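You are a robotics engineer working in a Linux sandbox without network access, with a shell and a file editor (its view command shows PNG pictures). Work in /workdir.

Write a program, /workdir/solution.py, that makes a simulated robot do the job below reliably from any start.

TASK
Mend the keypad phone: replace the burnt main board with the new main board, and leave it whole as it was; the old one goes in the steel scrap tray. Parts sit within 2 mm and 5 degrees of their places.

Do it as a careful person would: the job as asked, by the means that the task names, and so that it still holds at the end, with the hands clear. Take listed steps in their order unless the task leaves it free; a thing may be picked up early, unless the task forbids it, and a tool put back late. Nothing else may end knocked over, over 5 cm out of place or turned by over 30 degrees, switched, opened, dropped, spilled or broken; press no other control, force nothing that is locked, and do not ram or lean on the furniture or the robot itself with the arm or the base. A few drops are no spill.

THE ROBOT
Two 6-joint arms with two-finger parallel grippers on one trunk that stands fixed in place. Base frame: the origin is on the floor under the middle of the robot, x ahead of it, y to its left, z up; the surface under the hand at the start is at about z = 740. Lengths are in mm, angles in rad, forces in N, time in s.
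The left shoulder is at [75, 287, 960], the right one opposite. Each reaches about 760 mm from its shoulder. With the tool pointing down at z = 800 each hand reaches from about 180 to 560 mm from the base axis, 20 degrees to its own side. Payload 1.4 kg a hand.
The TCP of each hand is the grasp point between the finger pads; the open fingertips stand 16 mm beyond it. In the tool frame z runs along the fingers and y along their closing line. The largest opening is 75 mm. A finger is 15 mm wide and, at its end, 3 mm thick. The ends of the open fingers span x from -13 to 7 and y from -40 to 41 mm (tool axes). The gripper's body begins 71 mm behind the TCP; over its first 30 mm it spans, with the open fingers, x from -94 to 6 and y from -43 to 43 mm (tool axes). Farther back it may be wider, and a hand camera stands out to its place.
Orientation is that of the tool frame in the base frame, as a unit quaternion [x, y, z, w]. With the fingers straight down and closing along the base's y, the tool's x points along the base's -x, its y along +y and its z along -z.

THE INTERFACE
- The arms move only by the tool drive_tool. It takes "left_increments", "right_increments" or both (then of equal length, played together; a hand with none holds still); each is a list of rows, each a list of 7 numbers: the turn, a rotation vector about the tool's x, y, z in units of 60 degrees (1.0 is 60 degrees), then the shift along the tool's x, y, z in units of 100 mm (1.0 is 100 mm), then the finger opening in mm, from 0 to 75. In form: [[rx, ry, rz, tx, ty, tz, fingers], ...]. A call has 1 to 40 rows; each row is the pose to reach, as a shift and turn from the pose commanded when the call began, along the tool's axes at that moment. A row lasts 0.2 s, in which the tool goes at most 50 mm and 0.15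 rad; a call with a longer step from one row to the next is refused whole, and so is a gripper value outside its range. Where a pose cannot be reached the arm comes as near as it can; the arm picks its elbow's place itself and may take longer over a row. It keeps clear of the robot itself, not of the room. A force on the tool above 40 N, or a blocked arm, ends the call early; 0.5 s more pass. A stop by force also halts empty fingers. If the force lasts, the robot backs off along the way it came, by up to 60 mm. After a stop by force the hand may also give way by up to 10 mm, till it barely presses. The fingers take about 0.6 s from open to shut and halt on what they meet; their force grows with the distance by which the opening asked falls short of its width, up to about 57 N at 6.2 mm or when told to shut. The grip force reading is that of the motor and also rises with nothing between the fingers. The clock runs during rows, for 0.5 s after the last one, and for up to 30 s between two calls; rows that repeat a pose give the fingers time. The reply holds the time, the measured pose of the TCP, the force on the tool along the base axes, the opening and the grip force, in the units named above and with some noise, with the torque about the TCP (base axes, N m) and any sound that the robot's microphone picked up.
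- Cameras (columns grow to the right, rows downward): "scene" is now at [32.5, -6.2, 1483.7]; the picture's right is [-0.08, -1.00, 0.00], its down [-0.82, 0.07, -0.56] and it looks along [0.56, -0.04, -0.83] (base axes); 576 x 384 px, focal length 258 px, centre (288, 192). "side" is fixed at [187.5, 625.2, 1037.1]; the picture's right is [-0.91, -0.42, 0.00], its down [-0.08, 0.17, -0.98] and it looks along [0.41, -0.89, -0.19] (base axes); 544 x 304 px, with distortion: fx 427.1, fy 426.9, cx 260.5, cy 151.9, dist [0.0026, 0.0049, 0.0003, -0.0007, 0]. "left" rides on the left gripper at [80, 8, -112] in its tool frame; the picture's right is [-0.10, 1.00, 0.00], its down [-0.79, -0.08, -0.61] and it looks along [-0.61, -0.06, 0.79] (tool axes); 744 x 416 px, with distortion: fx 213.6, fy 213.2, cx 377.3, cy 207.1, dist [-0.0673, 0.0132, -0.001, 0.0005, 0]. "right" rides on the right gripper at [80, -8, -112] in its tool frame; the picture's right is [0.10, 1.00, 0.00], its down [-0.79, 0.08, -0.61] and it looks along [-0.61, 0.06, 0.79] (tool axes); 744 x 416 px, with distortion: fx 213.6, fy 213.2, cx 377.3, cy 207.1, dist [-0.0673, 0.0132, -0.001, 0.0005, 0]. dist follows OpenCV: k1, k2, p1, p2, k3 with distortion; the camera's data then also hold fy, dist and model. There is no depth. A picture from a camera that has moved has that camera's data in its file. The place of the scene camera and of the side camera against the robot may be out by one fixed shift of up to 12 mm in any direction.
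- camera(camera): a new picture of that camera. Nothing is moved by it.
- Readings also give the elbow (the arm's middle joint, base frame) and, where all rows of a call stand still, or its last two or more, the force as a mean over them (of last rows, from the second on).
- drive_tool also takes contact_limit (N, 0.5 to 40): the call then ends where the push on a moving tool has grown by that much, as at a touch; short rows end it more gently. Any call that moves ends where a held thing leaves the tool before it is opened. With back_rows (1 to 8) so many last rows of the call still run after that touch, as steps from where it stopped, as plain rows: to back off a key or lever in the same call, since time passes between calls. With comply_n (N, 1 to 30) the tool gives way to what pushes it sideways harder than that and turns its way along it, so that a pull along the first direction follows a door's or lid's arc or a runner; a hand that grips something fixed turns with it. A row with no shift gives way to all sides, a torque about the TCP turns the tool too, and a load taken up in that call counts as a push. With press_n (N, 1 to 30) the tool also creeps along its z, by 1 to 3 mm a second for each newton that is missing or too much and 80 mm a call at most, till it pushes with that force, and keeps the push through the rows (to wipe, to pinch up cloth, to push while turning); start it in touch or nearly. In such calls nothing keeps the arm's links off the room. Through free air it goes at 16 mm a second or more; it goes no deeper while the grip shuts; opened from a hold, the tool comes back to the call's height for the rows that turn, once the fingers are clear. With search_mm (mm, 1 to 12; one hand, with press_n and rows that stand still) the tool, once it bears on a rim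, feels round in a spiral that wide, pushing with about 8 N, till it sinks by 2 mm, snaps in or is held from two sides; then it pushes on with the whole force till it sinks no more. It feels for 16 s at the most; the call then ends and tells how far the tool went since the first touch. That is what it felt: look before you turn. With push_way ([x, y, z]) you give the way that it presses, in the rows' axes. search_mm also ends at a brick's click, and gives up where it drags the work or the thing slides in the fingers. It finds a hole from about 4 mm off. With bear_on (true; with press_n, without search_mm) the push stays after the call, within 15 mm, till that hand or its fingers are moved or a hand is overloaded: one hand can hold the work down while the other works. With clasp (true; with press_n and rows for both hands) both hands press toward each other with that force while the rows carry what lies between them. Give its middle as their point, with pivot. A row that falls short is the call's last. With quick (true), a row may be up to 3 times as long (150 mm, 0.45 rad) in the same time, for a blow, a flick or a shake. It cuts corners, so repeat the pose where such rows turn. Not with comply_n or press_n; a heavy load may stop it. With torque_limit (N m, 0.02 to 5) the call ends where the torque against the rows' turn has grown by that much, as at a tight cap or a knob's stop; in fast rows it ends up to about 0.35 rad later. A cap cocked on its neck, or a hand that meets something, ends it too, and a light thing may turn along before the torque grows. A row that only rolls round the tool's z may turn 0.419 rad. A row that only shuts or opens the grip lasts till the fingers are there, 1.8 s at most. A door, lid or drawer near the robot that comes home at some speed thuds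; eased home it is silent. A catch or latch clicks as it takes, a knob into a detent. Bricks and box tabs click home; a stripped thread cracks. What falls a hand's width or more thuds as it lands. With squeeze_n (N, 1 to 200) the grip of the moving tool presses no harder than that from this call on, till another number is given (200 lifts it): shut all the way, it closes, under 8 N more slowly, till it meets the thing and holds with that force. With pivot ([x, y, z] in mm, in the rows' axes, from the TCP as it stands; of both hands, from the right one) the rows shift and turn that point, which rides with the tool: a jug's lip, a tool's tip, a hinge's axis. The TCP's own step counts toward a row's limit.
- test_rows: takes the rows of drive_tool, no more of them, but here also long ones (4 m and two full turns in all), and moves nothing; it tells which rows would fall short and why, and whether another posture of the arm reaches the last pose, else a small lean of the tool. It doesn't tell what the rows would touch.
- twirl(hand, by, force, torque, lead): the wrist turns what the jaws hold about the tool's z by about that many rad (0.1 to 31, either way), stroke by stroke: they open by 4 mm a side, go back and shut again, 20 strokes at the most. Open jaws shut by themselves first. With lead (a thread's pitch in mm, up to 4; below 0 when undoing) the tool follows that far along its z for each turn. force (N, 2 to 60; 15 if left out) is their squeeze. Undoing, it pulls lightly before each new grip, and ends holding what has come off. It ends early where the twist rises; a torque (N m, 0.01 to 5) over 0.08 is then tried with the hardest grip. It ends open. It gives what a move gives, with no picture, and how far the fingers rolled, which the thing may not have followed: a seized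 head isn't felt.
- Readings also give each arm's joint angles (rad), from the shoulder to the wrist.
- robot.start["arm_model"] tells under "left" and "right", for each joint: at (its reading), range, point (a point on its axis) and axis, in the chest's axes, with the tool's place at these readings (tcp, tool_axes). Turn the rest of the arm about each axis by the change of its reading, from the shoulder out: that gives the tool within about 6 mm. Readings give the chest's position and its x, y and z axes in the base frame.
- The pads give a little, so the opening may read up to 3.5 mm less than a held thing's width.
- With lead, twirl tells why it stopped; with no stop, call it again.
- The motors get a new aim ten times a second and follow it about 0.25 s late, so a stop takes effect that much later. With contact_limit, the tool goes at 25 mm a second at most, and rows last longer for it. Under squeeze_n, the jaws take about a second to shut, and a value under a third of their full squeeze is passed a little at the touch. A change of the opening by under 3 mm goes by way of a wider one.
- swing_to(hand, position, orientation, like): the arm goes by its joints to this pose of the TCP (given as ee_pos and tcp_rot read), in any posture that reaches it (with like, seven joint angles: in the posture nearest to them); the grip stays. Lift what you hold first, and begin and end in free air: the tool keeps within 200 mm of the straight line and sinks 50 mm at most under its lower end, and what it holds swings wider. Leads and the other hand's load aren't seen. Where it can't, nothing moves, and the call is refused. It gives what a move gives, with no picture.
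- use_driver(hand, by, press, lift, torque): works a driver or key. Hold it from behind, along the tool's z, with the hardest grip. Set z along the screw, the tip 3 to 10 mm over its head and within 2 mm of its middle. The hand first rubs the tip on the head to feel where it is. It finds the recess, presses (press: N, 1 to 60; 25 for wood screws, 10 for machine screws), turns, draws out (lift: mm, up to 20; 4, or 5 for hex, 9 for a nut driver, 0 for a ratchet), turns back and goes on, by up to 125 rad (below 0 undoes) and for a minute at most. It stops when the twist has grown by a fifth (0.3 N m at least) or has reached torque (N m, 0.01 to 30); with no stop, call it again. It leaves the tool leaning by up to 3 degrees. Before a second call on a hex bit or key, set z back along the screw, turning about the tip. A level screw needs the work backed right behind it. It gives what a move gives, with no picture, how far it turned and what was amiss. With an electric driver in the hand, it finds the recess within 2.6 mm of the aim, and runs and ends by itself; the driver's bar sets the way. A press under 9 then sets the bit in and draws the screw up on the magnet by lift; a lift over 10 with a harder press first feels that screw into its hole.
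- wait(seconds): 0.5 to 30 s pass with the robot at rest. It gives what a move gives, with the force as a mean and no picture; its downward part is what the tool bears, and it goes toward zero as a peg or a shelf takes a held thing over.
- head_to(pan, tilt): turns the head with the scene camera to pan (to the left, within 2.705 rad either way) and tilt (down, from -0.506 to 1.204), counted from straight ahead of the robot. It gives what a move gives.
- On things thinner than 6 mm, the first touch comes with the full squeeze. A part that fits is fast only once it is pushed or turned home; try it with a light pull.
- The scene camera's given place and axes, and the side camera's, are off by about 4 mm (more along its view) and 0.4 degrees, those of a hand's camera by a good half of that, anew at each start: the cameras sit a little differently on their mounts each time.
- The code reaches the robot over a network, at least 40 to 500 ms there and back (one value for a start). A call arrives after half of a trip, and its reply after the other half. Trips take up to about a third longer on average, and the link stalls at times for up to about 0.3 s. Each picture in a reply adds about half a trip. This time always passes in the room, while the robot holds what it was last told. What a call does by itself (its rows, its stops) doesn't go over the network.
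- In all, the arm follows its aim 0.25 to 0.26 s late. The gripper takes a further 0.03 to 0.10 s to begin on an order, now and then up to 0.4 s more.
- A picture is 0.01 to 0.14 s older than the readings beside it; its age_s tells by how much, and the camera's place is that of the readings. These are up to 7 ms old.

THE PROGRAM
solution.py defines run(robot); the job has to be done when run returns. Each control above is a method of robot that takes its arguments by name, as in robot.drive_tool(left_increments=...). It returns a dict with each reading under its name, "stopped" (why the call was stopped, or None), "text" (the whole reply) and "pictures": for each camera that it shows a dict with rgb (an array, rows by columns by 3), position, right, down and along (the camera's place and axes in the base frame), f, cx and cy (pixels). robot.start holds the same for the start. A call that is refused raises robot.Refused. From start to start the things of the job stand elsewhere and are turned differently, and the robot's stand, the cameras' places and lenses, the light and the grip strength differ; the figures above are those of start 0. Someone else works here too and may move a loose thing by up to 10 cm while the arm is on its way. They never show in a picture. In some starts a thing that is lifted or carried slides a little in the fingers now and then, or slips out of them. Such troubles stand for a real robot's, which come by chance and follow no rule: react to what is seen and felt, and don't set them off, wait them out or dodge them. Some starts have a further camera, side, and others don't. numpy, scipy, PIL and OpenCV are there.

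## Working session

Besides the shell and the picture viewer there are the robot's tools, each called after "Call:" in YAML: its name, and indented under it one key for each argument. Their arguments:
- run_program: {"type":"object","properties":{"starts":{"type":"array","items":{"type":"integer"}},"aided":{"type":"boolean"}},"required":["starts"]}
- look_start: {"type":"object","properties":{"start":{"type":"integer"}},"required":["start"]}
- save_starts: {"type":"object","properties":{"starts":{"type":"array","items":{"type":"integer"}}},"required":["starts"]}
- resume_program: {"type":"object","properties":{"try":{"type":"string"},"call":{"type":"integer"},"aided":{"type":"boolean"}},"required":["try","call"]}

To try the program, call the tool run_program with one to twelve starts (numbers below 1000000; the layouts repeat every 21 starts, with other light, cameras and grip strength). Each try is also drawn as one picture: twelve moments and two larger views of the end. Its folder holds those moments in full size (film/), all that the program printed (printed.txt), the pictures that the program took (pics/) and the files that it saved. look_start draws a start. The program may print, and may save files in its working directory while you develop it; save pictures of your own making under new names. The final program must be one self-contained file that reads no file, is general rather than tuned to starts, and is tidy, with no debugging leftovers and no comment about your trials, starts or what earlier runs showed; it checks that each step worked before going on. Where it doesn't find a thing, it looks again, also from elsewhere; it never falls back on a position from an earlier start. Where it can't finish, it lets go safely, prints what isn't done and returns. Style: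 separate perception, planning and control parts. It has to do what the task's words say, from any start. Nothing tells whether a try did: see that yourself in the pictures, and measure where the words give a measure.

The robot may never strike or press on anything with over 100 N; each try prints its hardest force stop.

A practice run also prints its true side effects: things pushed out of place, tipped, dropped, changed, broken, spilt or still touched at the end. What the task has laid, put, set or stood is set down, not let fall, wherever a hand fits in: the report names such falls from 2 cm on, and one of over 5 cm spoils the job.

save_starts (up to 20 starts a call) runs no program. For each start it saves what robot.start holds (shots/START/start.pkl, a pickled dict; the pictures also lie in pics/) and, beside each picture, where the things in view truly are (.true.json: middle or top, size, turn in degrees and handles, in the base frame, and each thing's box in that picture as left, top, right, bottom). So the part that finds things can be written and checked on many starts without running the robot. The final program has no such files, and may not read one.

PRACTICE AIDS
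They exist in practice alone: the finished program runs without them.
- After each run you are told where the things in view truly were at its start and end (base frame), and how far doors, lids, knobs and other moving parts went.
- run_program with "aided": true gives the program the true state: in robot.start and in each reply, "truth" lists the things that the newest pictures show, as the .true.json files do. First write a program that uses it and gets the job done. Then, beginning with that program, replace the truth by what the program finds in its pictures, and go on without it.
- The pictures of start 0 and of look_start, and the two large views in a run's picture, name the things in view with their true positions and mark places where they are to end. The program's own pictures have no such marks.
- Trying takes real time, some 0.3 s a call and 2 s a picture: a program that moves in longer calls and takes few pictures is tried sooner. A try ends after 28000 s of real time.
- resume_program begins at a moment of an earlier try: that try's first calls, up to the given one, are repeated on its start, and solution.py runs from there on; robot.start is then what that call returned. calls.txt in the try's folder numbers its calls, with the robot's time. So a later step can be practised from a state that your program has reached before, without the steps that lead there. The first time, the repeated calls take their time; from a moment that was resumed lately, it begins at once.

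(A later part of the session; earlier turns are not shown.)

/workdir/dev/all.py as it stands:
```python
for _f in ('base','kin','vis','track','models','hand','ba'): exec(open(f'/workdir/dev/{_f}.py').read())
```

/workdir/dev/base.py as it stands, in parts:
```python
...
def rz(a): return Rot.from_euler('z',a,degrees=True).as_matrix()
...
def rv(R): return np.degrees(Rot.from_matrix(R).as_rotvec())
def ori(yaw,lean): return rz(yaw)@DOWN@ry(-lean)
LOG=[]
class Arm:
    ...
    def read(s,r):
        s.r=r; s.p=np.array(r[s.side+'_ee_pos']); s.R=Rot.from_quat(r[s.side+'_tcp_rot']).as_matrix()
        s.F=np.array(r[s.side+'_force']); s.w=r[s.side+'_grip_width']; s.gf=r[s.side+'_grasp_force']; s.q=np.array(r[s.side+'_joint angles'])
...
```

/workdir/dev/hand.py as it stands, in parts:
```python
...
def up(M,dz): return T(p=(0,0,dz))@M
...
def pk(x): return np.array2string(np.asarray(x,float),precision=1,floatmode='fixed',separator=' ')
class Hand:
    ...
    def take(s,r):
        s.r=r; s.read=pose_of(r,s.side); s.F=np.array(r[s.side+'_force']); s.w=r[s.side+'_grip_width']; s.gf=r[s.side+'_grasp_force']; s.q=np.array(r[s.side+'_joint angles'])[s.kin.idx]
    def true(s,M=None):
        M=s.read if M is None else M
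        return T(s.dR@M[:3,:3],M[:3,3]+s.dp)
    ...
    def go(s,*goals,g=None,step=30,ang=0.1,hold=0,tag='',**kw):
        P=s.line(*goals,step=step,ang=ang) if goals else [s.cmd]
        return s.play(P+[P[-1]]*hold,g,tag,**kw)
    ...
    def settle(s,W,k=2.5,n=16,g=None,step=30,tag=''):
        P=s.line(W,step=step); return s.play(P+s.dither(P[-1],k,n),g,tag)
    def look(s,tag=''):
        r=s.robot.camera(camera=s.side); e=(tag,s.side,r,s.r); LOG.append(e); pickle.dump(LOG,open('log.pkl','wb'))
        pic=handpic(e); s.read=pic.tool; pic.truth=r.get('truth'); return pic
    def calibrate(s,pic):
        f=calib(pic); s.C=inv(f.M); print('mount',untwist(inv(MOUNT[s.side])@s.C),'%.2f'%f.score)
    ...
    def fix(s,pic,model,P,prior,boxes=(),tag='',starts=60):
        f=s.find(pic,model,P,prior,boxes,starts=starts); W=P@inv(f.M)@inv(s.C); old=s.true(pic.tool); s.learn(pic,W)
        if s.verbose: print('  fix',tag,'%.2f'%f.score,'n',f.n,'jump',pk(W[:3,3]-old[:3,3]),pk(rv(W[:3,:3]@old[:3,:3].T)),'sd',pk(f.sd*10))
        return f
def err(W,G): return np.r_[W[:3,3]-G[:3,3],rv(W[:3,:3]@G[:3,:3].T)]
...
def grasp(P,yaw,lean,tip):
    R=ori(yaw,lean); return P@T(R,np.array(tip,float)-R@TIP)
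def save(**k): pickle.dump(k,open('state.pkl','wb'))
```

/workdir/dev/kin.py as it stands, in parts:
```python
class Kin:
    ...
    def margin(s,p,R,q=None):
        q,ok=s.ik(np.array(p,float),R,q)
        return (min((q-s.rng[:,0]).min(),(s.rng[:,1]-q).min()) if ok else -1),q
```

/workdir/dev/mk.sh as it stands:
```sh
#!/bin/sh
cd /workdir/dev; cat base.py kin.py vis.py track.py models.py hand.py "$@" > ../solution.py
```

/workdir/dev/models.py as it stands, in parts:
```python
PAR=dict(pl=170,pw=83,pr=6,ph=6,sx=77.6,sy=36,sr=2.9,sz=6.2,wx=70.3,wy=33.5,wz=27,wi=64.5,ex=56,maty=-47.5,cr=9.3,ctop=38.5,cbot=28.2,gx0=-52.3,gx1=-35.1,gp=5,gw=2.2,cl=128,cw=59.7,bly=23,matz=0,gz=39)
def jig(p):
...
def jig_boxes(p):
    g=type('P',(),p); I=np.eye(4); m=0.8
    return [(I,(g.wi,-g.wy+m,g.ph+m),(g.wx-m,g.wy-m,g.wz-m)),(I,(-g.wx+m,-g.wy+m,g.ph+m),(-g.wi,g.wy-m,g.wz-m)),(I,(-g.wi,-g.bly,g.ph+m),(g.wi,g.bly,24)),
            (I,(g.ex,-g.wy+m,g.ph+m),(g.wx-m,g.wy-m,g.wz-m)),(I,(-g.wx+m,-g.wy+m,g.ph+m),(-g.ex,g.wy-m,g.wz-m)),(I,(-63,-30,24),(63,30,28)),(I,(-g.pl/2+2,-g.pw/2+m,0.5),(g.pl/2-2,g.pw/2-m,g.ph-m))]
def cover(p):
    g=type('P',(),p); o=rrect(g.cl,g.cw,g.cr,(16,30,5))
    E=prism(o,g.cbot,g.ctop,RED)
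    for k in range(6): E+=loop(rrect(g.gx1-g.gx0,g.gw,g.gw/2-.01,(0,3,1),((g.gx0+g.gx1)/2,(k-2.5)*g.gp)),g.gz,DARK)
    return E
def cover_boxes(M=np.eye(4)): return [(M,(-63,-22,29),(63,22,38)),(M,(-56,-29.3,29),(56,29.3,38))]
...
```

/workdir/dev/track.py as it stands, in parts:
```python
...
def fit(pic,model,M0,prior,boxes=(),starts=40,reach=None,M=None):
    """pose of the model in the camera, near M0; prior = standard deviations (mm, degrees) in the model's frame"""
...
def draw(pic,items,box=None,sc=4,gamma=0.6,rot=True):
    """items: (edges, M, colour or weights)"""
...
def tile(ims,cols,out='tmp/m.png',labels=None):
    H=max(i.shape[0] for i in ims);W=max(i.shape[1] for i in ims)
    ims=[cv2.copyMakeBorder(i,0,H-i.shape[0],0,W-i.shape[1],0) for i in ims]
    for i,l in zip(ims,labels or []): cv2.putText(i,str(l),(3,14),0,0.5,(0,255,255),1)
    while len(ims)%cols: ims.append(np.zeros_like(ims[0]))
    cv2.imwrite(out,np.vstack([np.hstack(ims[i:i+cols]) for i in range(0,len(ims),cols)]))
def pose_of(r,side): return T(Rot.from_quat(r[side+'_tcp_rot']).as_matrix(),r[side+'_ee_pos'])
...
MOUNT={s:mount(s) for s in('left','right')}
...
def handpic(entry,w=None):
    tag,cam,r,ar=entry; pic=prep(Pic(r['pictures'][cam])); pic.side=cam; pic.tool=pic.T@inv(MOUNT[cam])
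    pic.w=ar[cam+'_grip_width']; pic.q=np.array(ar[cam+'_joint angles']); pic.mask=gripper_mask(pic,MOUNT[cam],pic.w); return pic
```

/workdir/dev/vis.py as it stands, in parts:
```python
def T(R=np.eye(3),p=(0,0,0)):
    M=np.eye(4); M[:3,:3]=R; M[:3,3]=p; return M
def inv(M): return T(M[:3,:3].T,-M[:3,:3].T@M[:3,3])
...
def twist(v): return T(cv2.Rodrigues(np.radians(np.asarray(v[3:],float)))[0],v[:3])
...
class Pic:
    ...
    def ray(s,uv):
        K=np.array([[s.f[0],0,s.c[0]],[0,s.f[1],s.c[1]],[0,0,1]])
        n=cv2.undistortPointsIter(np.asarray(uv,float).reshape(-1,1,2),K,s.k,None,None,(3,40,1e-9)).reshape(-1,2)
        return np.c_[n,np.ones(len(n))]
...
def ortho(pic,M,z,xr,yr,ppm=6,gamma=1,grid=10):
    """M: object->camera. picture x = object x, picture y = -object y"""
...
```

```bash
cd /workdir; grep -E "LEAN|mount" runs/009_start5/printed.txt; head -12 runs/009_start5/printed.txt | cut -c1-170; python3 - <<'E'
import pickle
l=pickle.load(open('runs/009_start5/log.pkl','rb'))
print(l[0][2].keys()); print(l[0][2]['truth'][:3])
E
```

```text
mount [ 0.84  0.46 -1.15 -0.02  0.    0.02] 1.00
LEAN 0 down in tool [-0. -0.  1.] support 15.074957948345855 model 15.490188500255861
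LEAN 10 down in tool [ 0.18 -0.01  0.98] support 16.15816177714953 model 15.963205118201845
LEAN 20 down in tool [ 0.34 -0.01  0.94] support 16.589806354165262 model 15.932826094317953
LEAN 30 down in tool [ 0.5  -0.01  0.87] support 16.184454132011524 model 15.428538714683409
LEAN 45 down in tool [ 0.73 -0.04  0.68] support 14.960309738090245 model 13.47674549157755
 r t 2.0 at [ 299.8 -251.4  949.0] lag [-0.2 -1.4 -1.0] F [2.9 1.7 3.5] w 75.3 0.0  
 l t 6.3 at [508.4 113.3 859.6] lag [ 1.4 -0.5  1.6] F [ 7.6 -4.6  1.1] w 75.1 0.0  
mount [ 0.84  0.46 -1.15 -0.02  0.    0.02] 1.00
  fix  0.87 n 393 jump [-1.0 -3.6 -0.9] [ 1.2 -2.3 -1.6] sd [1.0 1.0 2.7 1.7 1.9 0.8]
 l t 8.5 at [507.1 109.6 857.4] lag [ 1.1 -0.6  0.3] F [-2.0  0.6  0.1] w 10.4 0.2  
 l t 9.5 at [509.5  96.3 813.5] lag [2.5 0.3 1.0] F [-6.3  4.1  0.3] w 10.4 0.0  
  fix  0.83 n 307 jump [ 1.1  1.1 -0.3] [-0.1  0.1  0.0] sd [0.9 0.9 2.6 1.4 1.6 0.8]
 l t 12.5 at [506.8  98.1 795.2] lag [-0.2  2.1 16.7] F [ 0.5 -0.4  5.6] w 10.3 0.0  
  fix  0.81 n 286 jump [0.2 0.6 0.6] [ 0.0 -0.0  0.0] sd [0.9 0.8 2.3 1.3 1.6 0.7]
LEAN 0 down in tool [-0. -0.  1.] support 15.074957948345855 model 15.490188500255861
 l t 13.8 at [506.1  98.1 809.2] lag [-0.9  2.1 -3.3] F [-1.7  1.4 -0.6] w 10.1 0.0  
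 l t 14.7 at [505.8  99.3 809.9] lag [-1.2  0.6 -3.1] F [-11.1   3.9  -0.4] w 10.1 0.1  
dict_keys(['stopped', 'text', 'taken', 'truth', 'pictures'])
[{'name': 'new main board', 'centre': [479.0, 274.0, 758.0], 'size': [114.0, 50.0, 9.0], 'yaw': -94.0, 'tilt': 0, 'foot_top_z': [754.0, 763.0]}, {'name': 'front shell', 'centre': [507.0, 115.0, 769.0], 'size': [127.0, 59.0, 6.0], 'yaw': -90.0, 'tilt': 0, 'foot_top_z': [766.0, 772.0]}, {'name': 'red back cover', 'centre': [507.0, 115.0, 776.0], 'size': [128.0, 60.0, 11.0], 'yaw': -90.0, 'tilt': 0, 'foot_top_z': [770.0, 781.0]}]
```

```bash
cd /workdir; sed -i 's/^TIP=.*/TIP=np.array([6,0,15.3])/' dev/hand.py
cat >> dev/hand.py <<'E'
def servo(H,G,model,P,boxes,tol=(1.2,1.2,1.2),n=5,g=None,tag=''):
    for k in range(n):
        H.settle(G,g=g); f=H.fix(H.look(tag),model,P,[2,2,2,1,1,1],boxes); e=err(H.true(),G); print('  err',pk(e))
        if (abs(e[:3])<tol).all(): break
    return f
E
cat > dev/e2.py <<'E'
def run(robot):
    st=pickle.load(open('/workdir/shots/5/start.pkl','rb'))
    L=Hand(robot,'left',st); R=Hand(robot,'right',st); J=T(rz(-90),[507,115,742])
    R.go(T(ori(0,30),[300,-250,950]))
    L.go(T(ori(-45,0),[400,130,900]),grasp(J,0,10,[0,0,100]))
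    pic=L.look('closed'); L.calibrate(pic); M=jig(PAR)+cover(PAR); B=jig_boxes(PAR)+cover_boxes()
    L.fix(pic,M,J,[8,8,8,3,3,3],B,starts=300)
    L.verbose=False
    servo(L,grasp(J,0,10,[-3,0,44]),M,J,B,(2,3,3),g=72,tag='closed')
    G=grasp(J,0,10,[-3,0,31.5]); servo(L,G,M,J,B,(1,2,1.2),tag='closed')
    L.verbose=True
    L.go(g=50,hold=2); L.fix(L.look('grip'),M,J,[2,2,2,1,1,1],B)
    for k in range(1,6): L.go(up(G,5*k),step=3)
    L.look('held')
    Pc=T(rz(-90),[400,230,740-28]); G=grasp(Pc,0,10,[-3,0,31.5])
    L.go(up(L.true(),25),up(G,70),up(G,15)); L.go(up(G,-10),step=4); L.look('put'); L.go(g=75,hold=1); L.go(up(G,70)); L.look('put')
    M=jig(PAR); B=jig_boxes(PAR)+[(np.eye(4),(-62,-28,28),(62,28,34))]
    L.go(grasp(J,0,10,[12,0,60])); L.fix(L.look('open'),M,J,[3,3,3,1,1,1],B)
    for yaw,lean,p in [(0,10,[12,0,44]),(0,0,[50,0,44]),(0,-15,[80,0,44]),(0,30,[20,0,44]),(45,10,[0,0,44]),(90,0,[10,40,44]),(90,20,[-30,10,44]),(90,20,[30,10,44]),(90,45,[0,0,46])]:
        W=grasp(J,yaw,lean,p)
        if L.kin.margin(W[:3,3],W[:3,:3])[0]<0.05: print('skip',yaw,lean); continue
        L.go(W); L.fix(L.look('open'),M,J,[3,3,3,1,1,1],B)
    L.go(grasp(J,0,10,[12,0,50])); L.fix(L.look('open'),M,J,[3,3,3,1,1,1],B)
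    L.go(); save(L=(L.dp,L.dR,L.C,L.cmd,L.g))
E
dev/mk.sh e2.py
```

```text
(no output)
```

Call:
run_program:
  starts: [5]
  aided: true

```text
start 5: the program ran to its end; ended at 47 s after 38 calls; force stops 0; side effects: none; picture: runs/010_start5/film.png
truly, at the start (base frame, mm): new main board middle [479.0, 274.0, 758.0], turned -94.0 degrees; front shell middle [507.0, 115.0, 769.0], turned -90.0 degrees; red back cover middle [507.0, 115.0, 776.0], turned -90.0 degrees; scrap top [512.0, -80.0, 746.0], turned -90.0 degrees; parts stand middle [479.0, 274.0, 748.0], turned -94.0 degrees; steel scrap tray middle [512.0, -80.0, 751.0], turned -90.0 degrees; blue main board middle [538.0, 477.0, 755.0], turned -90.0 degrees; parts stand middle [625.0, -55.0, 748.0], turned -90.0 degrees; white speaker cover middle [612.0, 489.0, 752.0], turned -90.0 degrees; black phone battery middle [538.0, 559.0, 757.0], turned -90.0 degrees
truly, at the end (base frame, mm): new main board middle [480.0, 274.0, 758.0], turned -93.0 degrees; blue phone battery middle [507.0, 103.0, 777.0], turned -90.0 degrees; front shell middle [507.0, 115.0, 769.0], turned -90.0 degrees; grey middle frame middle [507.0, 115.0, 775.0], turned -90.0 degrees; red back cover middle [402.0, 232.0, 746.0], turned -90.0 degrees; burnt main board middle [507.0, 115.0, 775.0], turned -90.0 degrees; scrap top [512.0, -80.0, 746.0], turned -90.0 degrees; parts stand middle [481.0, 274.0, 748.0], turned -93.0 degrees; steel scrap tray middle [512.0, -80.0, 751.0], turned -90.0 degrees; parts stand middle [625.0, -55.0, 748.0], turned -90.0 degrees; leaflet middle [855.0, 121.0, 873.0], turned -89.0 degrees; blue main board middle [538.0, 477.0, 755.0], turned -90.0 degrees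; white speaker cover middle [612.0, 489.0, 752.0], turned -90.0 degrees; parts stand middle [610.0, 525.0, 748.0], turned -90.0 degrees
-0.4 -1.5  0.0  0.0 -0.0]
  err [ 0.5 -1.5  0.1  0.0 -0.1  0.2]
 l t 16.8 at [506.6 114.6 788.9] lag [-0.4 -0.3 -0.5] F [ 2.0 -0.6 -0.4] w 58.6 49.1  
  fix  0.93 n 318 jump [-0.1 -0.1 -0.0] [ 0.0 -0.0 -0.0] sd [0.6 0.9 1.5 1.2 1.1 0.8]
 l t 18.0 at [506.4 114.4 789.3] lag [-0.6 -0.4 -5.3] F [-0.6  1.0 -1.5] w 58.6 49.5  
 l t 19.0 at [506.4 114.9 790.0] lag [-0.6  0.1 -9.6] F [ 8.9 -3.5 -5.0] w 58.6 49.8  
 l t 20.0 at [506.4 115.2 799.6] lag [-0.6  0.4 -5.0] F [-0.5  0.3 -0.1] w 58.6 49.4  ['heard: pop']
 l t 20.9 at [505.5 115.9 804.9] lag [-1.5  1.1 -4.7] F [ 0.3 -0.1 -1.1] w 58.6 50.0  
 l t 21.9 at [504.9 115.1 808.2] lag [-2.1  0.3 -6.4] F [-0.8 -0.1 -0.8] w 58.6 50.0  
 l t 24.5 at [401.7 229.7 778.5] lag [ 1.7 -0.1  3.9] F [-0.4  0.0  0.8] w 58.6 49.5  
 l t 26.5 at [400.8 230.1 757.5] lag [0.8 0.3 7.9] F [0.7 0.2 6.1] w 58.6 49.2  
 l t 27.8 at [400.1 230.3 754.8] lag [0.1 0.5 5.2] F [-1.0 -0.1  1.6] w 74.8 0.1  
 l t 29.0 at [398.3 230.0 828.5] lag [-1.7  0.2 -1.1] F [ 0.6  1.4 -3.5] w 74.8 0.1  
 l t 30.9 at [506.6 100.0 819.7] lag [-0.4  0.2  1.6] F [-10.8   4.6   0.0] w 74.8 0.1  
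  fix  0.85 n 203 jump [0.4 0.2 0.3] [-0.3  0.1  0.1] sd [0.9 0.9 2.6 3.0 1.9 0.8]
 l t 32.0 at [508.1  99.6 806.8] lag [ 1.1 -0.2  4.7] F [-4.3  2.0  1.7] w 74.8 0.0  
  fix  0.86 n 185 jump [-0.1  0.3  0.5] [-0.1 -0.1  0.1] sd [0.8 0.9 2.7 2.9 1.9 0.8]
skip 0 0
skip 0 -15
 l t 33.6 at [505.5  96.6 799.5] lag [-1.5 -0.9 -2.8] F [-9.5  1.9  1.5] w 74.8 0.0  
  fix  0.72 n 117 jump [-1.1 -1.6 -1.3] [ 0.4 -0.2 -0.0] sd [1.8 1.0 2.0 2.7 2.0 1.2]
 l t 36.3 at [510.4 113.1 804.0] lag [1.1 0.4 1.8] F [ 8.0 -3.5 -0.7] w 74.8 0.0  
  fix  0.82 n 187 jump [0.8 0.8 0.4] [1.1 0.9 0.3] sd [0.7 1.1 3.0 4.7 2.1 0.8]
skip 90 0
 l t 39.0 at [516.1 144.1 800.4] lag [-1.3 -0.9 -2.0] F [ 6.9 -2.4 -0.2] w 74.8 0.1  
  fix  0.82 n 166 jump [-1.1 -0.8  0.8] [-0.5  0.5 -0.0] sd [1.1 1.6 2.1 3.6 2.9 1.4]
 l t 40.2 at [516.2  84.6 806.5] lag [-1.2 -0.4  4.1] F [-6.8  5.2  0.4] w 74.8 0.0  
  fix  0.82 n 170 jump [0.7 2.1 0.0] [-0.8 -0.2 -0.1] sd [1.4 1.3 1.7 3.3 3.2 1.4]
 l t 42.0 at [500.0 114.4 801.9] lag [-0.4 -0.6 -1.1] F [ 5.3 -2.4 -1.2] w 74.8 0.1  
  fix  0.73 n 139 jump [-0.1  0.9  2.4] [0.1 0.4 0.5] sd [2.8 2.9 2.9 5.7 3.8 4.3]
 l t 46.2 at [506.5 100.8 810.1] lag [-0.5  1.1  2.0] F [-8.8  3.7 -0.6] w 74.8 0.0  
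  fix  0.86 n 207 jump [ 0.9 -1.0 -2.3] [-0.1 -1.2 -0.6] sd [0.8 0.9 2.2 2.8 1.6 0.8]
 l t 47.2 at [507.5 100.0 808.1] lag [-0.4  1.2  2.3] F [-2.4  1.6  0.8] w 74.8 0.0
```

```bash
cd /workdir; cat > dev/off.py <<'E'
def views(run,tags,J,bias=None,model=None,boxes=None,side=None,show=False):
    """fit the jig in the logged pictures; returns [pic, M] with M = jig in camera"""
    l=[e for e in pickle.load(open(f'/workdir/runs/{run}/log.pkl','rb')) if e[0] in tags and (side is None or e[1]==side)]; V=[]
    model=jig(PAR) if model is None else model; boxes=jig_boxes(PAR)+[(np.eye(4),(-62,-28,28),(62,28,34))] if boxes is None else boxes
    dp,dR=(np.zeros(3),np.eye(3)) if bias is None else (np.array(bias[:3],float),twist([0,0,0,*bias[3:]])[:3,:3])
    for e in l:
        p=handpic(e); C=MOUNT[p.side]; f=fit(p,model,inv(T(dR@p.tool[:3,:3],p.tool[:3,3]+dp)@C)@J,[5,5,5,1.5,1.5,1.5],boxes,starts=200)
        W=J@inv(f.M)@inv(C); dp=W[:3,3]-p.tool[:3,3]; dR=W[:3,:3]@p.tool[:3,:3].T
        if show: print(e[0],'%.2f'%f.score,dp,rv(dR),'eye',inv(f.M)[:3,3].round())
        V.append([p,f.M])
    return V
E
sed -i "s/'ba'/'ba','off'/" dev/all.py
cat > tmp/u3.py <<'E'
exec(open('dev/all.py').read())
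V=views('010_start5',['open'],T(rz(-90),[507,115,742]),[0,-3,0,1.2,-2.3,-1.6],show=True)
V+=views('006_start1',['c'],T(rz(-90),[507,15,742]),[-1,12,-7,.9,5,1.4],side='left',show=True)
V+=views('006_start1',['c'],T(rz(-90),[507,15,742]),side='right',show=True)
pickle.dump(V,open('tmp/V_open.pkl','wb'))
tile([ortho(*V[i],33,(-75,75),(-38,38),6,0.6) for i in (1,4,5,15)],2)
E
python3 tmp/u3.py
```

```text
open 0.85 [ 1.27 -1.18 -0.15] [ 1.   -2.28 -1.47] eye [-84.   9. 175.]
open 0.86 [ 1.16 -0.85  0.32] [ 0.89 -2.36 -1.39] eye [-84.   8. 162.]
open 0.72 [ 0.07 -2.14 -1.21] [ 1.3  -2.52 -1.41] eye [-104.    6.  117.]
open 0.83 [ 0.57 -1.34 -0.43] [ 2.48 -1.4  -1.17] eye [-72. -58. 162.]
open 0.82 [-1.57 -2.05  0.16] [ 1.83 -1.11 -1.2 ] eye [ -38. -104.  140.]
open 0.82 [-1.    0.14  0.22] [ 1.   -1.42 -1.26] eye [  19. -105.  143.]
open 0.74 [-1.42  0.6   2.21] [ 1.3  -0.85 -0.57] eye [  -6. -143.   89.]
open 0.86 [ 1.21 -0.52  0.36] [ 0.99 -2.31 -1.31] eye [-83.   7. 164.]
c 0.36 [-4.61 11.42 -4.88] [-1.71  7.47  1.6 ] eye [-115.   18.  164.]
c 0.35 [-8.42 14.63  2.96] [-2.88  7.34  2.04] eye [-99.  15. 158.]
c 0.16 [-10.32  15.55   5.68] [-2.95  7.86  1.29] eye [-84.   3. 107.]
c 0.35 [-9.59 18.86  5.04] [-0.27  7.9   2.4 ] eye [-86. -37. 189.]
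c 0.55 [-2.57 25.02  7.95] [-1.68  6.86  0.18] eye [-102.  -94.  182.]
c 0.53 [-1.93 27.87  0.46] [-1.34  4.12  0.46] eye [ -49. -103.  164.]
c 0.31 [-1.59 24.6  -1.6 ] [0.05 2.89 1.07] eye [-43. -85. 127.]
c 0.57 [  1.83  23.16 -11.74] [-0.51  0.76 -0.62] eye [ -45. -126.   80.]
c 0.97 [-1.21  0.56 -1.6 ] [-0.96 -0.34 -2.02] eye [116.   3. 156.]
c 0.94 [-0.86  0.49 -1.63] [-1.11 -0.11 -1.96] eye [ 97.   5. 133.]
```

View /workdir/tmp/m.png

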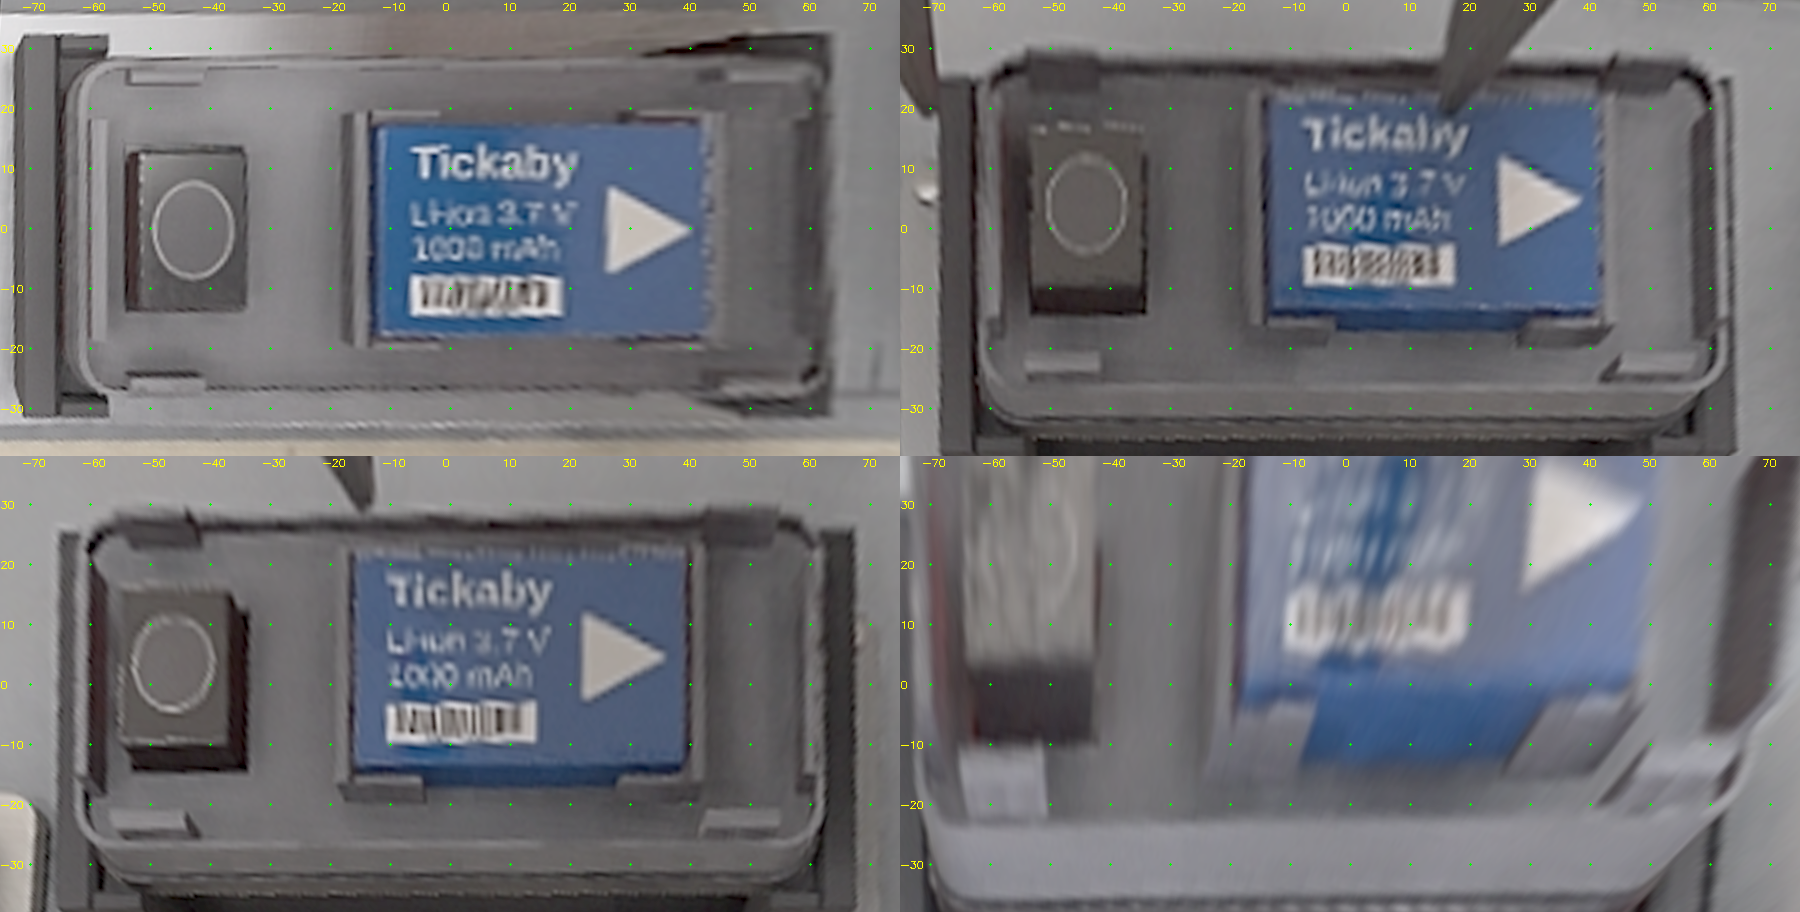

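```bash
cd /workdir; cat > tmp/u4.py <<'E'
exec(open('dev/all.py').read())
l=pickle.load(open('runs/006_start1/log.pkl','rb'))
J=T(rz(-90),[507,15,742]); ims=[]
for e in l[3:5]:
    p=handpic(e); print(p.tool[:3,3],e[3]['left_ee_pos'],p.w, p.f,p.c,p.k)
    dp=np.array([-1,12,-7]); dR=twist([0,0,0,.9,5,1.4])[:3,:3]
    M=inv(T(dR@p.tool[:3,:3],p.tool[:3,3]+dp)@MOUNT['left'])@J
    ims.append(draw(p,[(jig(PAR),M,(0,255,0))],box=(150,0,600,300),sc=2))
tile(ims,2)
l=pickle.load(open('runs/004_start1/log.pkl','rb')); p=handpic(l[3]); print(p.f,p.c)
E
python3 tmp/u4.py
```

```text
[514.78   1.29 840.6 ] [513.4, 3.5, 832.2] 74.9 [213.6 213.2] [376.8 206.6] [-0.07  0.01 -0.    0.    0.  ]
[518.57 -20.   829.59] [516.7, -17.4, 822.7] 74.9 [213.6 213.2] [376.8 206.6] [-0.07  0.01 -0.    0.    0.  ]
[213.6 213.2] [376.8 206.6]
```

View /workdir/tmp/m.png

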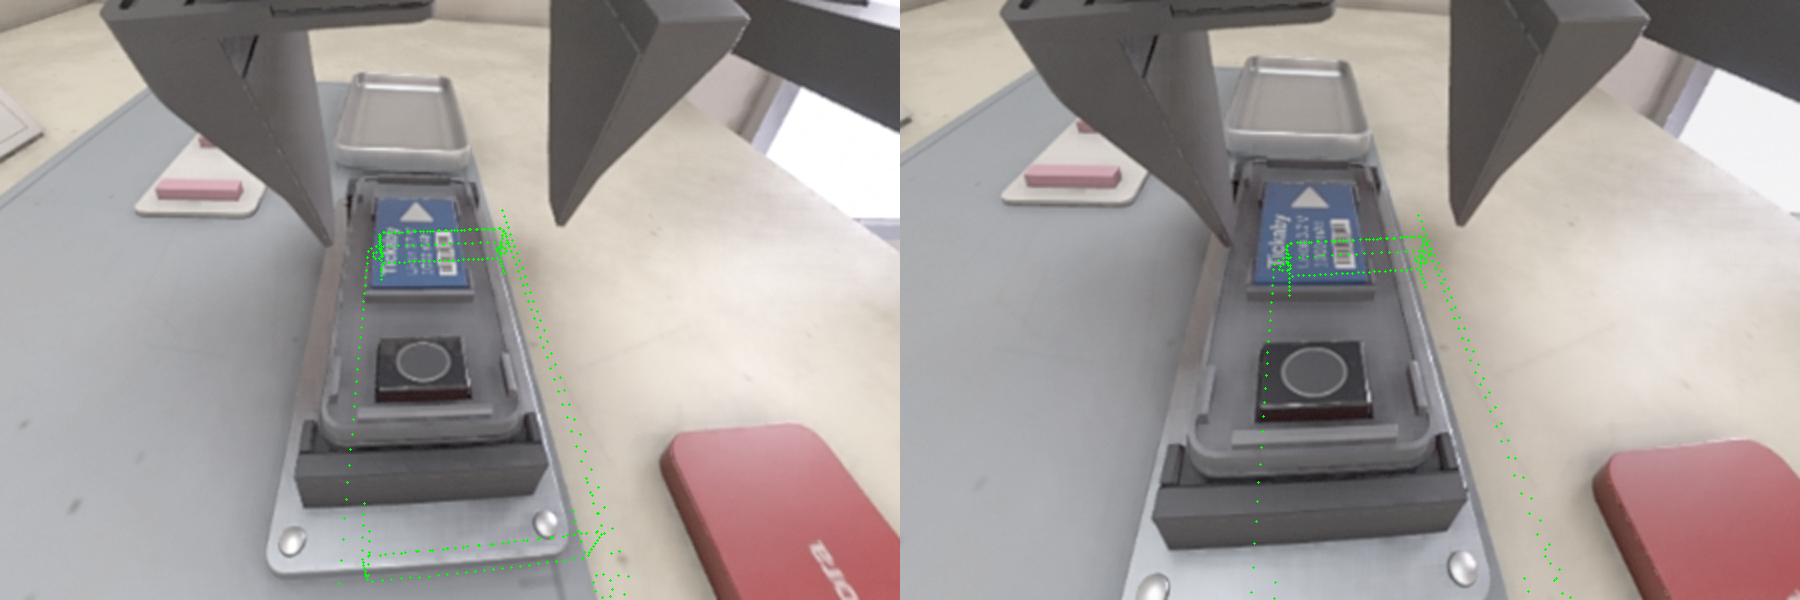

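```bash
cd /workdir; cat > tmp/u4.py <<'E'
exec(open('dev/all.py').read())
for run in ('005_start1','006_start1'):
  l=pickle.load(open(f'runs/{run}/log.pkl','rb'))
  for e in l:
    p=handpic(e); A=pose_of(e[3],e[1]); print(run,e[0],e[1],pk(err(p.tool,A)),pk(A[:3,3]),pk(rv(A[:3,:3]@ori(-90,20).T)),e[2]['pictures'][e[1]].get('age_s'), p.q)
E
python3 tmp/u4.py; cut -c1-220 runs/006_start1/printed.txt | head -20
```

```text
005_start1 c left [-3.4 -0.7 -4.7  0.3  0.8 -0.1] [513.4   6.1 831.1] [-0.3 -0.8 -1.0] 0.039 [ 0.55  1.18  0.    0.58  1.19  1.27 -1.01]
005_start1 c left [-1.1 -1.5 -0.9  0.0  0.3 -0.0] [512.1   6.5 793.0] [ 0.2  0.1 -1.1] 0.019 [ 0.55  1.21  0.    0.67  1.09  1.27 -1.01]
005_start1 obs right [ 0.2  0.3  0.6 -0.1  0.0  0.1] [368.2 -33.3 832.5] [-18.4 -21.4  98.3] 0.02 [ 0.85  0.33  0.    2.22 -0.07  2.03  0.51]
005_start1 c left [-0.1 -1.5  0.5 -0.2  0.0 -0.1] [510.0   6.8 791.8] [ 0.4  0.7 -1.0] 0.037 [ 0.55  1.21  0.    0.66  1.1   1.27 -1.01]
005_start1 obs right [ 0.2  0.4  0.6 -0.0  0.0  0.1] [368.2 -33.3 832.5] [-18.4 -21.4  98.3] 0.046 [ 0.85  0.33  0.    2.22 -0.07  2.03  0.51]
005_start1 obs right [ 0.3  0.5  0.6 -0.0  0.0  0.1] [368.2 -33.3 832.5] [-18.4 -21.4  98.3] 0.038 [ 0.85  0.33  0.    2.22 -0.07  2.03  0.51]
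005_start1 obs right [ 0.3  0.6  0.7 -0.0  0.0  0.1] [368.2 -33.3 832.5] [-18.4 -21.4  98.3] 0.044 [ 0.85  0.33  0.    2.22 -0.07  2.03  0.51]
005_start1 obs right [ 0.4  0.7  0.8 -0.0 -0.0  0.1] [368.2 -33.3 832.5] [-18.4 -21.4  98.3] 0.047 [ 0.85  0.33  0.    2.22 -0.07  2.03  0.51]
005_start1 c left [ 0.0 -1.3  0.7 -0.2 -0.1 -0.1] [512.0   4.9 822.9] [ 0.6  0.6 -1.3] 0.023 [ 0.56  1.25  0.    0.47  1.25  1.28 -1.01]
006_start1 put left [ 0.4 -1.3  0.7 -0.1 -0.1  0.0] [399.3 130.6 762.0] [ 0.3 -0.0 -1.1] 0.023 [ 0.43  0.62  0.    1.92  0.46  1.26 -1.14]
006_start1 put left [ 0.2 -1.6  0.4 -0.2 -0.1  0.1] [399.8 130.1 761.6] [ 0.0 -0.3 -1.0] 0.026 [ 0.43  0.62  0.    1.92  0.45  1.25 -1.14]
006_start1 put left [ 0.2 -1.4  0.2 -0.1  0.0  0.0] [397.5 131.7 846.5] [ 0.3  0.5 -1.2] 0.019 [ 0.43  0.45  0.    1.8   0.76  1.25 -1.14]
006_start1 c left [ 1.4 -2.2  8.4 -0.5 -0.7 -0.1] [513.4   3.5 832.2] [-0.9 -0.7 -1.3] 0.033 [ 0.55  1.18  0.    0.57  1.19  1.26 -1.01]
006_start1 c left [ 1.9 -2.6  6.9 -0.6 -0.6 -0.0] [516.7 -17.4 822.7] [-1.3 -1.8 -1.3] 0.026 [ 0.58  1.31  0.    0.34  1.26  1.27 -0.98]
006_start1 c left [ -5.2   2.4 -12.9   1.0   1.6   0.0] [508.1 -44.4 802.1] [-8.3  1.2 -0.6] 0.035 [ 0.59  1.28  0.    0.52  1.07  1.15 -0.93]
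006_start1 c left [-0.1 -1.6  0.3 -0.3  0.0  0.1] [460.2  -9.2 825.7] [13.7 -0.8 -1.5] 0.018 [ 0.7   1.16  0.    0.64  1.26  1.49 -0.9 ]
006_start1 c left [ 0.4 -0.7  0.4 -0.1  0.0 -0.1] [500.5  24.4 831.0] [-1.4  0.2 59.4] 0.031 [0.56 0.9  0.   1.11 0.75 1.57 0.02]
006_start1 c left [ 1.5 -0.6  1.3 -0.1 -0.2 -0.0] [520.9  24.7 831.5] [-6.3 -3.3 89.3] 0.025 [0.56 0.92 0.   1.11 0.71 1.78 0.52]
006_start1 c left [ 1.3  0.9  0.8 -0.1 -0.1  0.1] [550.1  29.2 817.8] [-11.7 -11.9  89.9] 0.038 [0.56 0.93 0.   1.19 0.5  1.89 0.48]
006_start1 c left [ 0.2 -0.2  0.1 -0.1 -0.0 -0.1] [514.9  29.8 810.2] [-19.8 -20.1  89.2] 0.03 [0.64 0.74 0.   1.64 0.07 2.02 0.49]
006_start1 c right [ 0.5  0.4  0.4 -0.2 -0.1  0.0] [509.4  16.0 828.7] [ -0.4  -7.6 179.4] 0.026 [ 0.57  1.15  0.    0.65  1.09  1.22 -0.95]
006_start1 c right [ 0.0  0.6 -0.3 -0.0 -0.0  0.1] [510.3  40.3 815.3] [ -1.0 -14.6 179.3] 0.028 [ 0.58  1.17  0.    0.68  0.98  1.16 -0.92]
 l t 27.9 cmd [512.8   3.9 847.7] err [ 0.5  0.3 -8. ] rot [ 0.1  0.1 -0. ] F [ 1.8 -2.8 -3. ] w 59.0 49.1 q [ 0.55  1.25  0.    0.4   1.31  1.27 -1.01] 
 r t 30.2 cmd [ 300. -250.  900.] err [ 3.9  1.6 -1.2] rot [-0.6 -0.3 -0. ] F [2.3 1.7 0.2] w 75.3 0.0 q [ 0.26 -0.35  0.    2.48  0.5   1.71  0.23] 
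 l t 32.1 cmd [400. 130. 830.] err [-2.   1.5 -3.9] rot [1.2 1.1 0. ] F [ 6.3 -2.9 -1. ] w 59.0 48.8 q [ 0.43  0.5   0.    1.82  0.71  1.26 -1.14] 
 l t 33.2 cmd [400. 130. 775.] err [ 4.7 -2.1  3.4] rot [ 0.2 -0.8  0.1] F [ 0.8 -1.4  1.8] w 59.0 49.5 q [ 0.43  0.59  0.    1.89  0.5   1.26 -1.14] 
 l t 35.0 cmd [400. 130. 752.] err [-0.7  0.6 10. ] rot [0.5 0.  0.1] F [-1.9  1.   5.6] w 59.0 48.9 q [ 0.43  0.62  0.    1.92  0.46  1.26 -1.14] 
 l t 36.8 cmd [400. 130. 752.] err [-0.2  0.1  9.6] rot [ 0.3 -0.2  0.1] F [-1.8  0.1  7.1] w 74.6 0.1 q [ 0.43  0.62  0.    1.92  0.45  1.25 -1.14] 
 l t 38.6 cmd [400. 130. 850.] err [-2.5  1.7 -3.5] rot [ 0.5  0.5 -0. ] F [-1.6  0.6 -3.3] w 74.9 0.0 q [ 0.43  0.45  0.    1.8   0.76  1.25 -1.14] 
 l t 40.9 cmd [511.   4. 830.] err [ 2.4 -0.5  2.2] rot [-0.9 -0.7 -0.3] F [-11.    6.8  -0.9] w 74.9 0.1 q [ 0.55  1.18  0.    0.57  1.19  1.26 -1.01] 
 l t 42.1 cmd [511. -15. 815.] err [ 5.7 -2.4  7.7] rot [-1.3 -1.8 -0.3] F [ 1.1  0.6 -1. ] w 74.9 0.0 q [ 0.58  1.31  0.    0.34  1.26  1.27 -0.98] 
 l t 43.5 cmd [511. -50. 815.] err [ -2.9   5.6 -12.9] rot [1.7 1.1 0.3] F [ 8.1 -5.7 -0.3] w 74.9 0.1 q [ 0.59  1.28  0.    0.52  1.07  1.15 -0.93] 
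 l t 45.5 cmd [460.  -5. 820.] err [ 0.2 -4.2  5.7] rot [-1.3 -0.5 -0.6] F [ 9.1 -7.5 -1.3] w 74.9 0.0 q [ 0.7   1.16  0.    0.64  1.26  1.49 -0.9 ] 
 l t 49.0 cmd [500.  30. 825.] err [ 0.5 -5.6  6. ] rot [-1.3 -0.6 -0.6] F [ 8.7 -4.9  0.2] w 74.9 0.0 q [0.56 0.9  0.   1.11 0.75 1.57 0.02] 
 l t 51.2 cmd [520.  30. 820.] err [ 0.9 -5.3 11.5] rot [-1.9 -1.1 -0.6] F [-9.5  7.8 -0.9] w 74.9 0.0 q [0.56 0.92 0.   1.11 0.71 1.78 0.52] 
 l t 52.6 cmd [550.  30. 815.] err [ 0.1 -0.8  2.8] rot [ 0.1 -0.   0.5] F [-8.2  4.8  1. ] w 74.9 0.1 q [0.56 0.93 0.   1.19 0.5  1.89 0.48] 
 l t 54.0 cmd [510.  30. 810.] err [ 4.9 -0.2  0.2] rot [ 0.  -0.4  0.9] F [ 7.2 -5.  -2.2] w 74.9 0.1 q [0.64 0.74 0.   1.64 0.07 2.02 0.49] 
 l t 56.6 cmd [450. 250. 880.] err [-1.6 -1.  -6. ] rot [0.6 0.4 0.6] F [-6.9  1.5 -1.1] w 74.9 0.0 q [0.14 0.38 0.   1.8  0.63 1.63 0.14] 
 r t 59.1 cmd [450. -60. 880.] err [ 1.6 -1.7  0.7] rot [-0.2  0.  -0.5] F [-8.9 -4.4 -1.6] w 75.3 0.1 q [ 0.54  0.62  0.    1.41  0.78  1.49 -0.23] 
 r t 61.4 cmd [507.  15. 830.] err [ 2.4  1.  -1.3] rot [-0.2 -0.2 -0.5] F [-11.3  -7.6  -0.8] w 75.3 0.2 q [ 0.57  1.15  0.    0.65  1.09  1.22 -0.95] 
 r t 62.7 cmd [507.  40. 815.] err [3.3 0.3 0.3] rot [-0.7 -0.6 -0.2] F [-9.9 -5.6  1. ] w 75.3 0.1 q [ 0.58  1.17  0.    0.68  0.98  1.16 -0.92] 
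```

```bash
cd /workdir; cat > tmp/u4.py <<'E'
exec(open('dev/all.py').read())
J=T(rz(-90),[507,15,742])
l=pickle.load(open('runs/006_start1/log.pkl','rb'))
p=handpic(l[3]); 
X=np.array([[-77.6,36.1,5],[-77.6,-36.1,5],[-70.4,33.5,26.5],[-70.4,-33.5,26.5],[38,0,37.5],[-43.5,0,37.5]])
uv=np.array([[292,541],[545,523],[296,478],[547,461],[415,203],[422,361]],float); uv=np.array([600,300])-uv/2-0.5
ok,r,t=cv2.solvePnP(X,p.ray(uv)[:,:2].copy(),np.eye(3),None,flags=cv2.SOLVEPNP_SQPNP)
M=T(cv2.Rodrigues(r)[0],t.ravel()); f=fit(p,jig(PAR),M,[3,3,3,1,1,1],jig_boxes(PAR)); print(f.score)
W=J@inv(f.M)@inv(MOUNT['left']); print(err(W,p.tool))
E
python3 tmp/u4.py; grep -A3 -i "truly" runs/006_start1/printed.txt | head; ls runs/006_start1/film; python3 -c "
import json;print(json.load(open('runs/006_start1/pics/045_left.json')))"
```

```text
0.8123978210457804
[-14.39  21.4  -29.95   3.06   7.96   1.67]
00_0s.png
01_7s.png
02_13s.png
03_18s.png
04_24s.png
05_30s.png
06_37s.png
07_42s.png
08_49s.png
09_54s.png
10_62s.png
11_63s.png
{'position': [523.0, 116.5, 916.2], 'right': [0.9916, -0.1137, 0.061], 'down': [-0.1108, -0.5085, 0.8539], 'along': [-0.0661, -0.8535, -0.5169], 'f': 213.6, 'cx': 377.3, 'cy': 207.1, 'fy': 213.2, 'dist': [-0.0673, 0.0132, -0.001, 0.0005, 0], 'model': 'radial', 'age_s': 0.033}
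```

```bash
cd /workdir; cat > tmp/u4.py <<'E'
exec(open('dev/all.py').read())
J=T(rz(-90),[507,15,742]); B=jig_boxes(PAR)+[(np.eye(4),(-62,-28,28),(62,28,34))]
for run in ('005_start1','006_start1'):
 l=pickle.load(open(f'runs/{run}/log.pkl','rb'))
 for e in l:
  if e[1]!='left': continue
  p=handpic(e); best=None
  for b in ([-1,12,-7,.9,5,1.4],[-7,17,-18,2,6.5,1.5],[-14,21,-30,3,8,1.7],[5,5,10,0,3,1]):
    dp=np.array(b[:3]); dR=twist([0,0,0,*b[3:]])[:3,:3]
    f=fit(p,jig(PAR),inv(T(dR@p.tool[:3,:3],p.tool[:3,3]+dp)@MOUNT['left'])@J,[5,5,5,1.5,1.5,1.5],B,starts=200)
    if best is None or f.score>best.score: best=f
  W=J@inv(best.M)@inv(MOUNT['left']); print(run,e[0],'%.2f'%best.score,pk(p.tool[:3,3]),pk(err(W,p.tool)),pk(err(p.tool,pose_of(e[3],'left'))[:3]))
E
python3 tmp/u4.py
```

```text
005_start1 c 0.80 [510.0   5.4 826.4] [ -7.6  17.8 -17.8   1.7   5.9   1.7] [-3.4 -0.7 -4.7]
005_start1 c 0.72 [511.0   5.0 792.1] [ -1.7  13.8 -11.7   1.7   4.2   1.9] [-1.1 -1.5 -0.9]
005_start1 c 0.75 [509.9   5.3 792.3] [ -1.8  13.4 -11.4   1.8   4.1   1.9] [-0.1 -1.5  0.5]
005_start1 c 0.73 [512.0   3.6 823.6] [ -5.2  16.5 -11.6   0.4   4.3   2.0] [ 0.0 -1.3  0.7]
006_start1 put 0.85 [399.7 129.3 762.7] [-3.8  9.4 -3.1  2.2  4.9  1.7] [ 0.4 -1.3  0.7]
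006_start1 put 0.86 [400.0 128.5 762.0] [-4.2  9.7 -2.5  2.0  5.1  1.9] [ 0.2 -1.6  0.4]
006_start1 put 0.87 [397.7 130.3 846.7] [-3.1  5.3 -6.8  1.4  4.5  2.0] [ 0.2 -1.4  0.2]
006_start1 c 0.81 [514.8   1.3 840.6] [-14.4  21.7 -29.6   2.8   7.9   1.7] [ 1.4 -2.2  8.4]
006_start1 c 0.50 [518.6 -20.0 829.6] [-22.1  22.7 -35.9   3.5   8.6   1.6] [ 1.9 -2.6  6.9]
006_start1 c 0.87 [502.9 -42.0 789.2] [ 3.5 13.8 -3.1  0.7  4.6  1.1] [ -5.2   2.4 -12.9]
006_start1 c 0.76 [460.1 -10.8 826.0] [ -0.1  16.5 -11.8   1.5   4.3   1.9] [-0.1 -1.6  0.3]
006_start1 c 0.70 [500.9  23.7 831.4] [  1.7  10.2 -12.7   0.8   5.8   1.1] [ 0.4 -0.7  0.4]
006_start1 c 0.85 [522.4  24.1 832.8] [  3.5  13.3 -13.4   0.0   4.8   1.0] [ 1.5 -0.6  1.3]
006_start1 c 0.68 [551.4  30.1 818.6] [  3.3  11.0 -14.6   0.2   5.6   0.8] [1.3 0.9 0.8]
006_start1 c 0.67 [515.1  29.6 810.3] [  5.3  13.7 -15.4   0.4   4.3   0.3] [ 0.2 -0.2  0.1]
```

```bash
cd /workdir; cat > dev/e3.py <<'E'
def run(robot):
    st=pickle.load(open('/workdir/shots/1/start.pkl','rb'))
    L=Hand(robot,'left',st); R=Hand(robot,'right',st); J=T(rz(-90),[507,15,742])
    R.go(T(ori(0,30),[300,-250,950]))
    L.go(T(ori(-45,0),[400,80,900]),T(ori(-91,20),[400,130,850]))
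    for p,step in (([511,4,830],30),([511,-15,815],30),([511,4,830],5)):
        L.go(T(ori(-91,20),p),step=step)
        for k in range(7): print(pk(L.look('ts').tool[:3,3]-p),LOG[-1][2]['taken'])
        for k in range(3): L.take(robot.wait(seconds=0.5)); print('w',pk(L.read[:3,3]-p),L.r['clock'])
        print(pk(L.look('ts').tool[:3,3]-p))
E
dev/mk.sh e3.py
```

```text
(no output)
```

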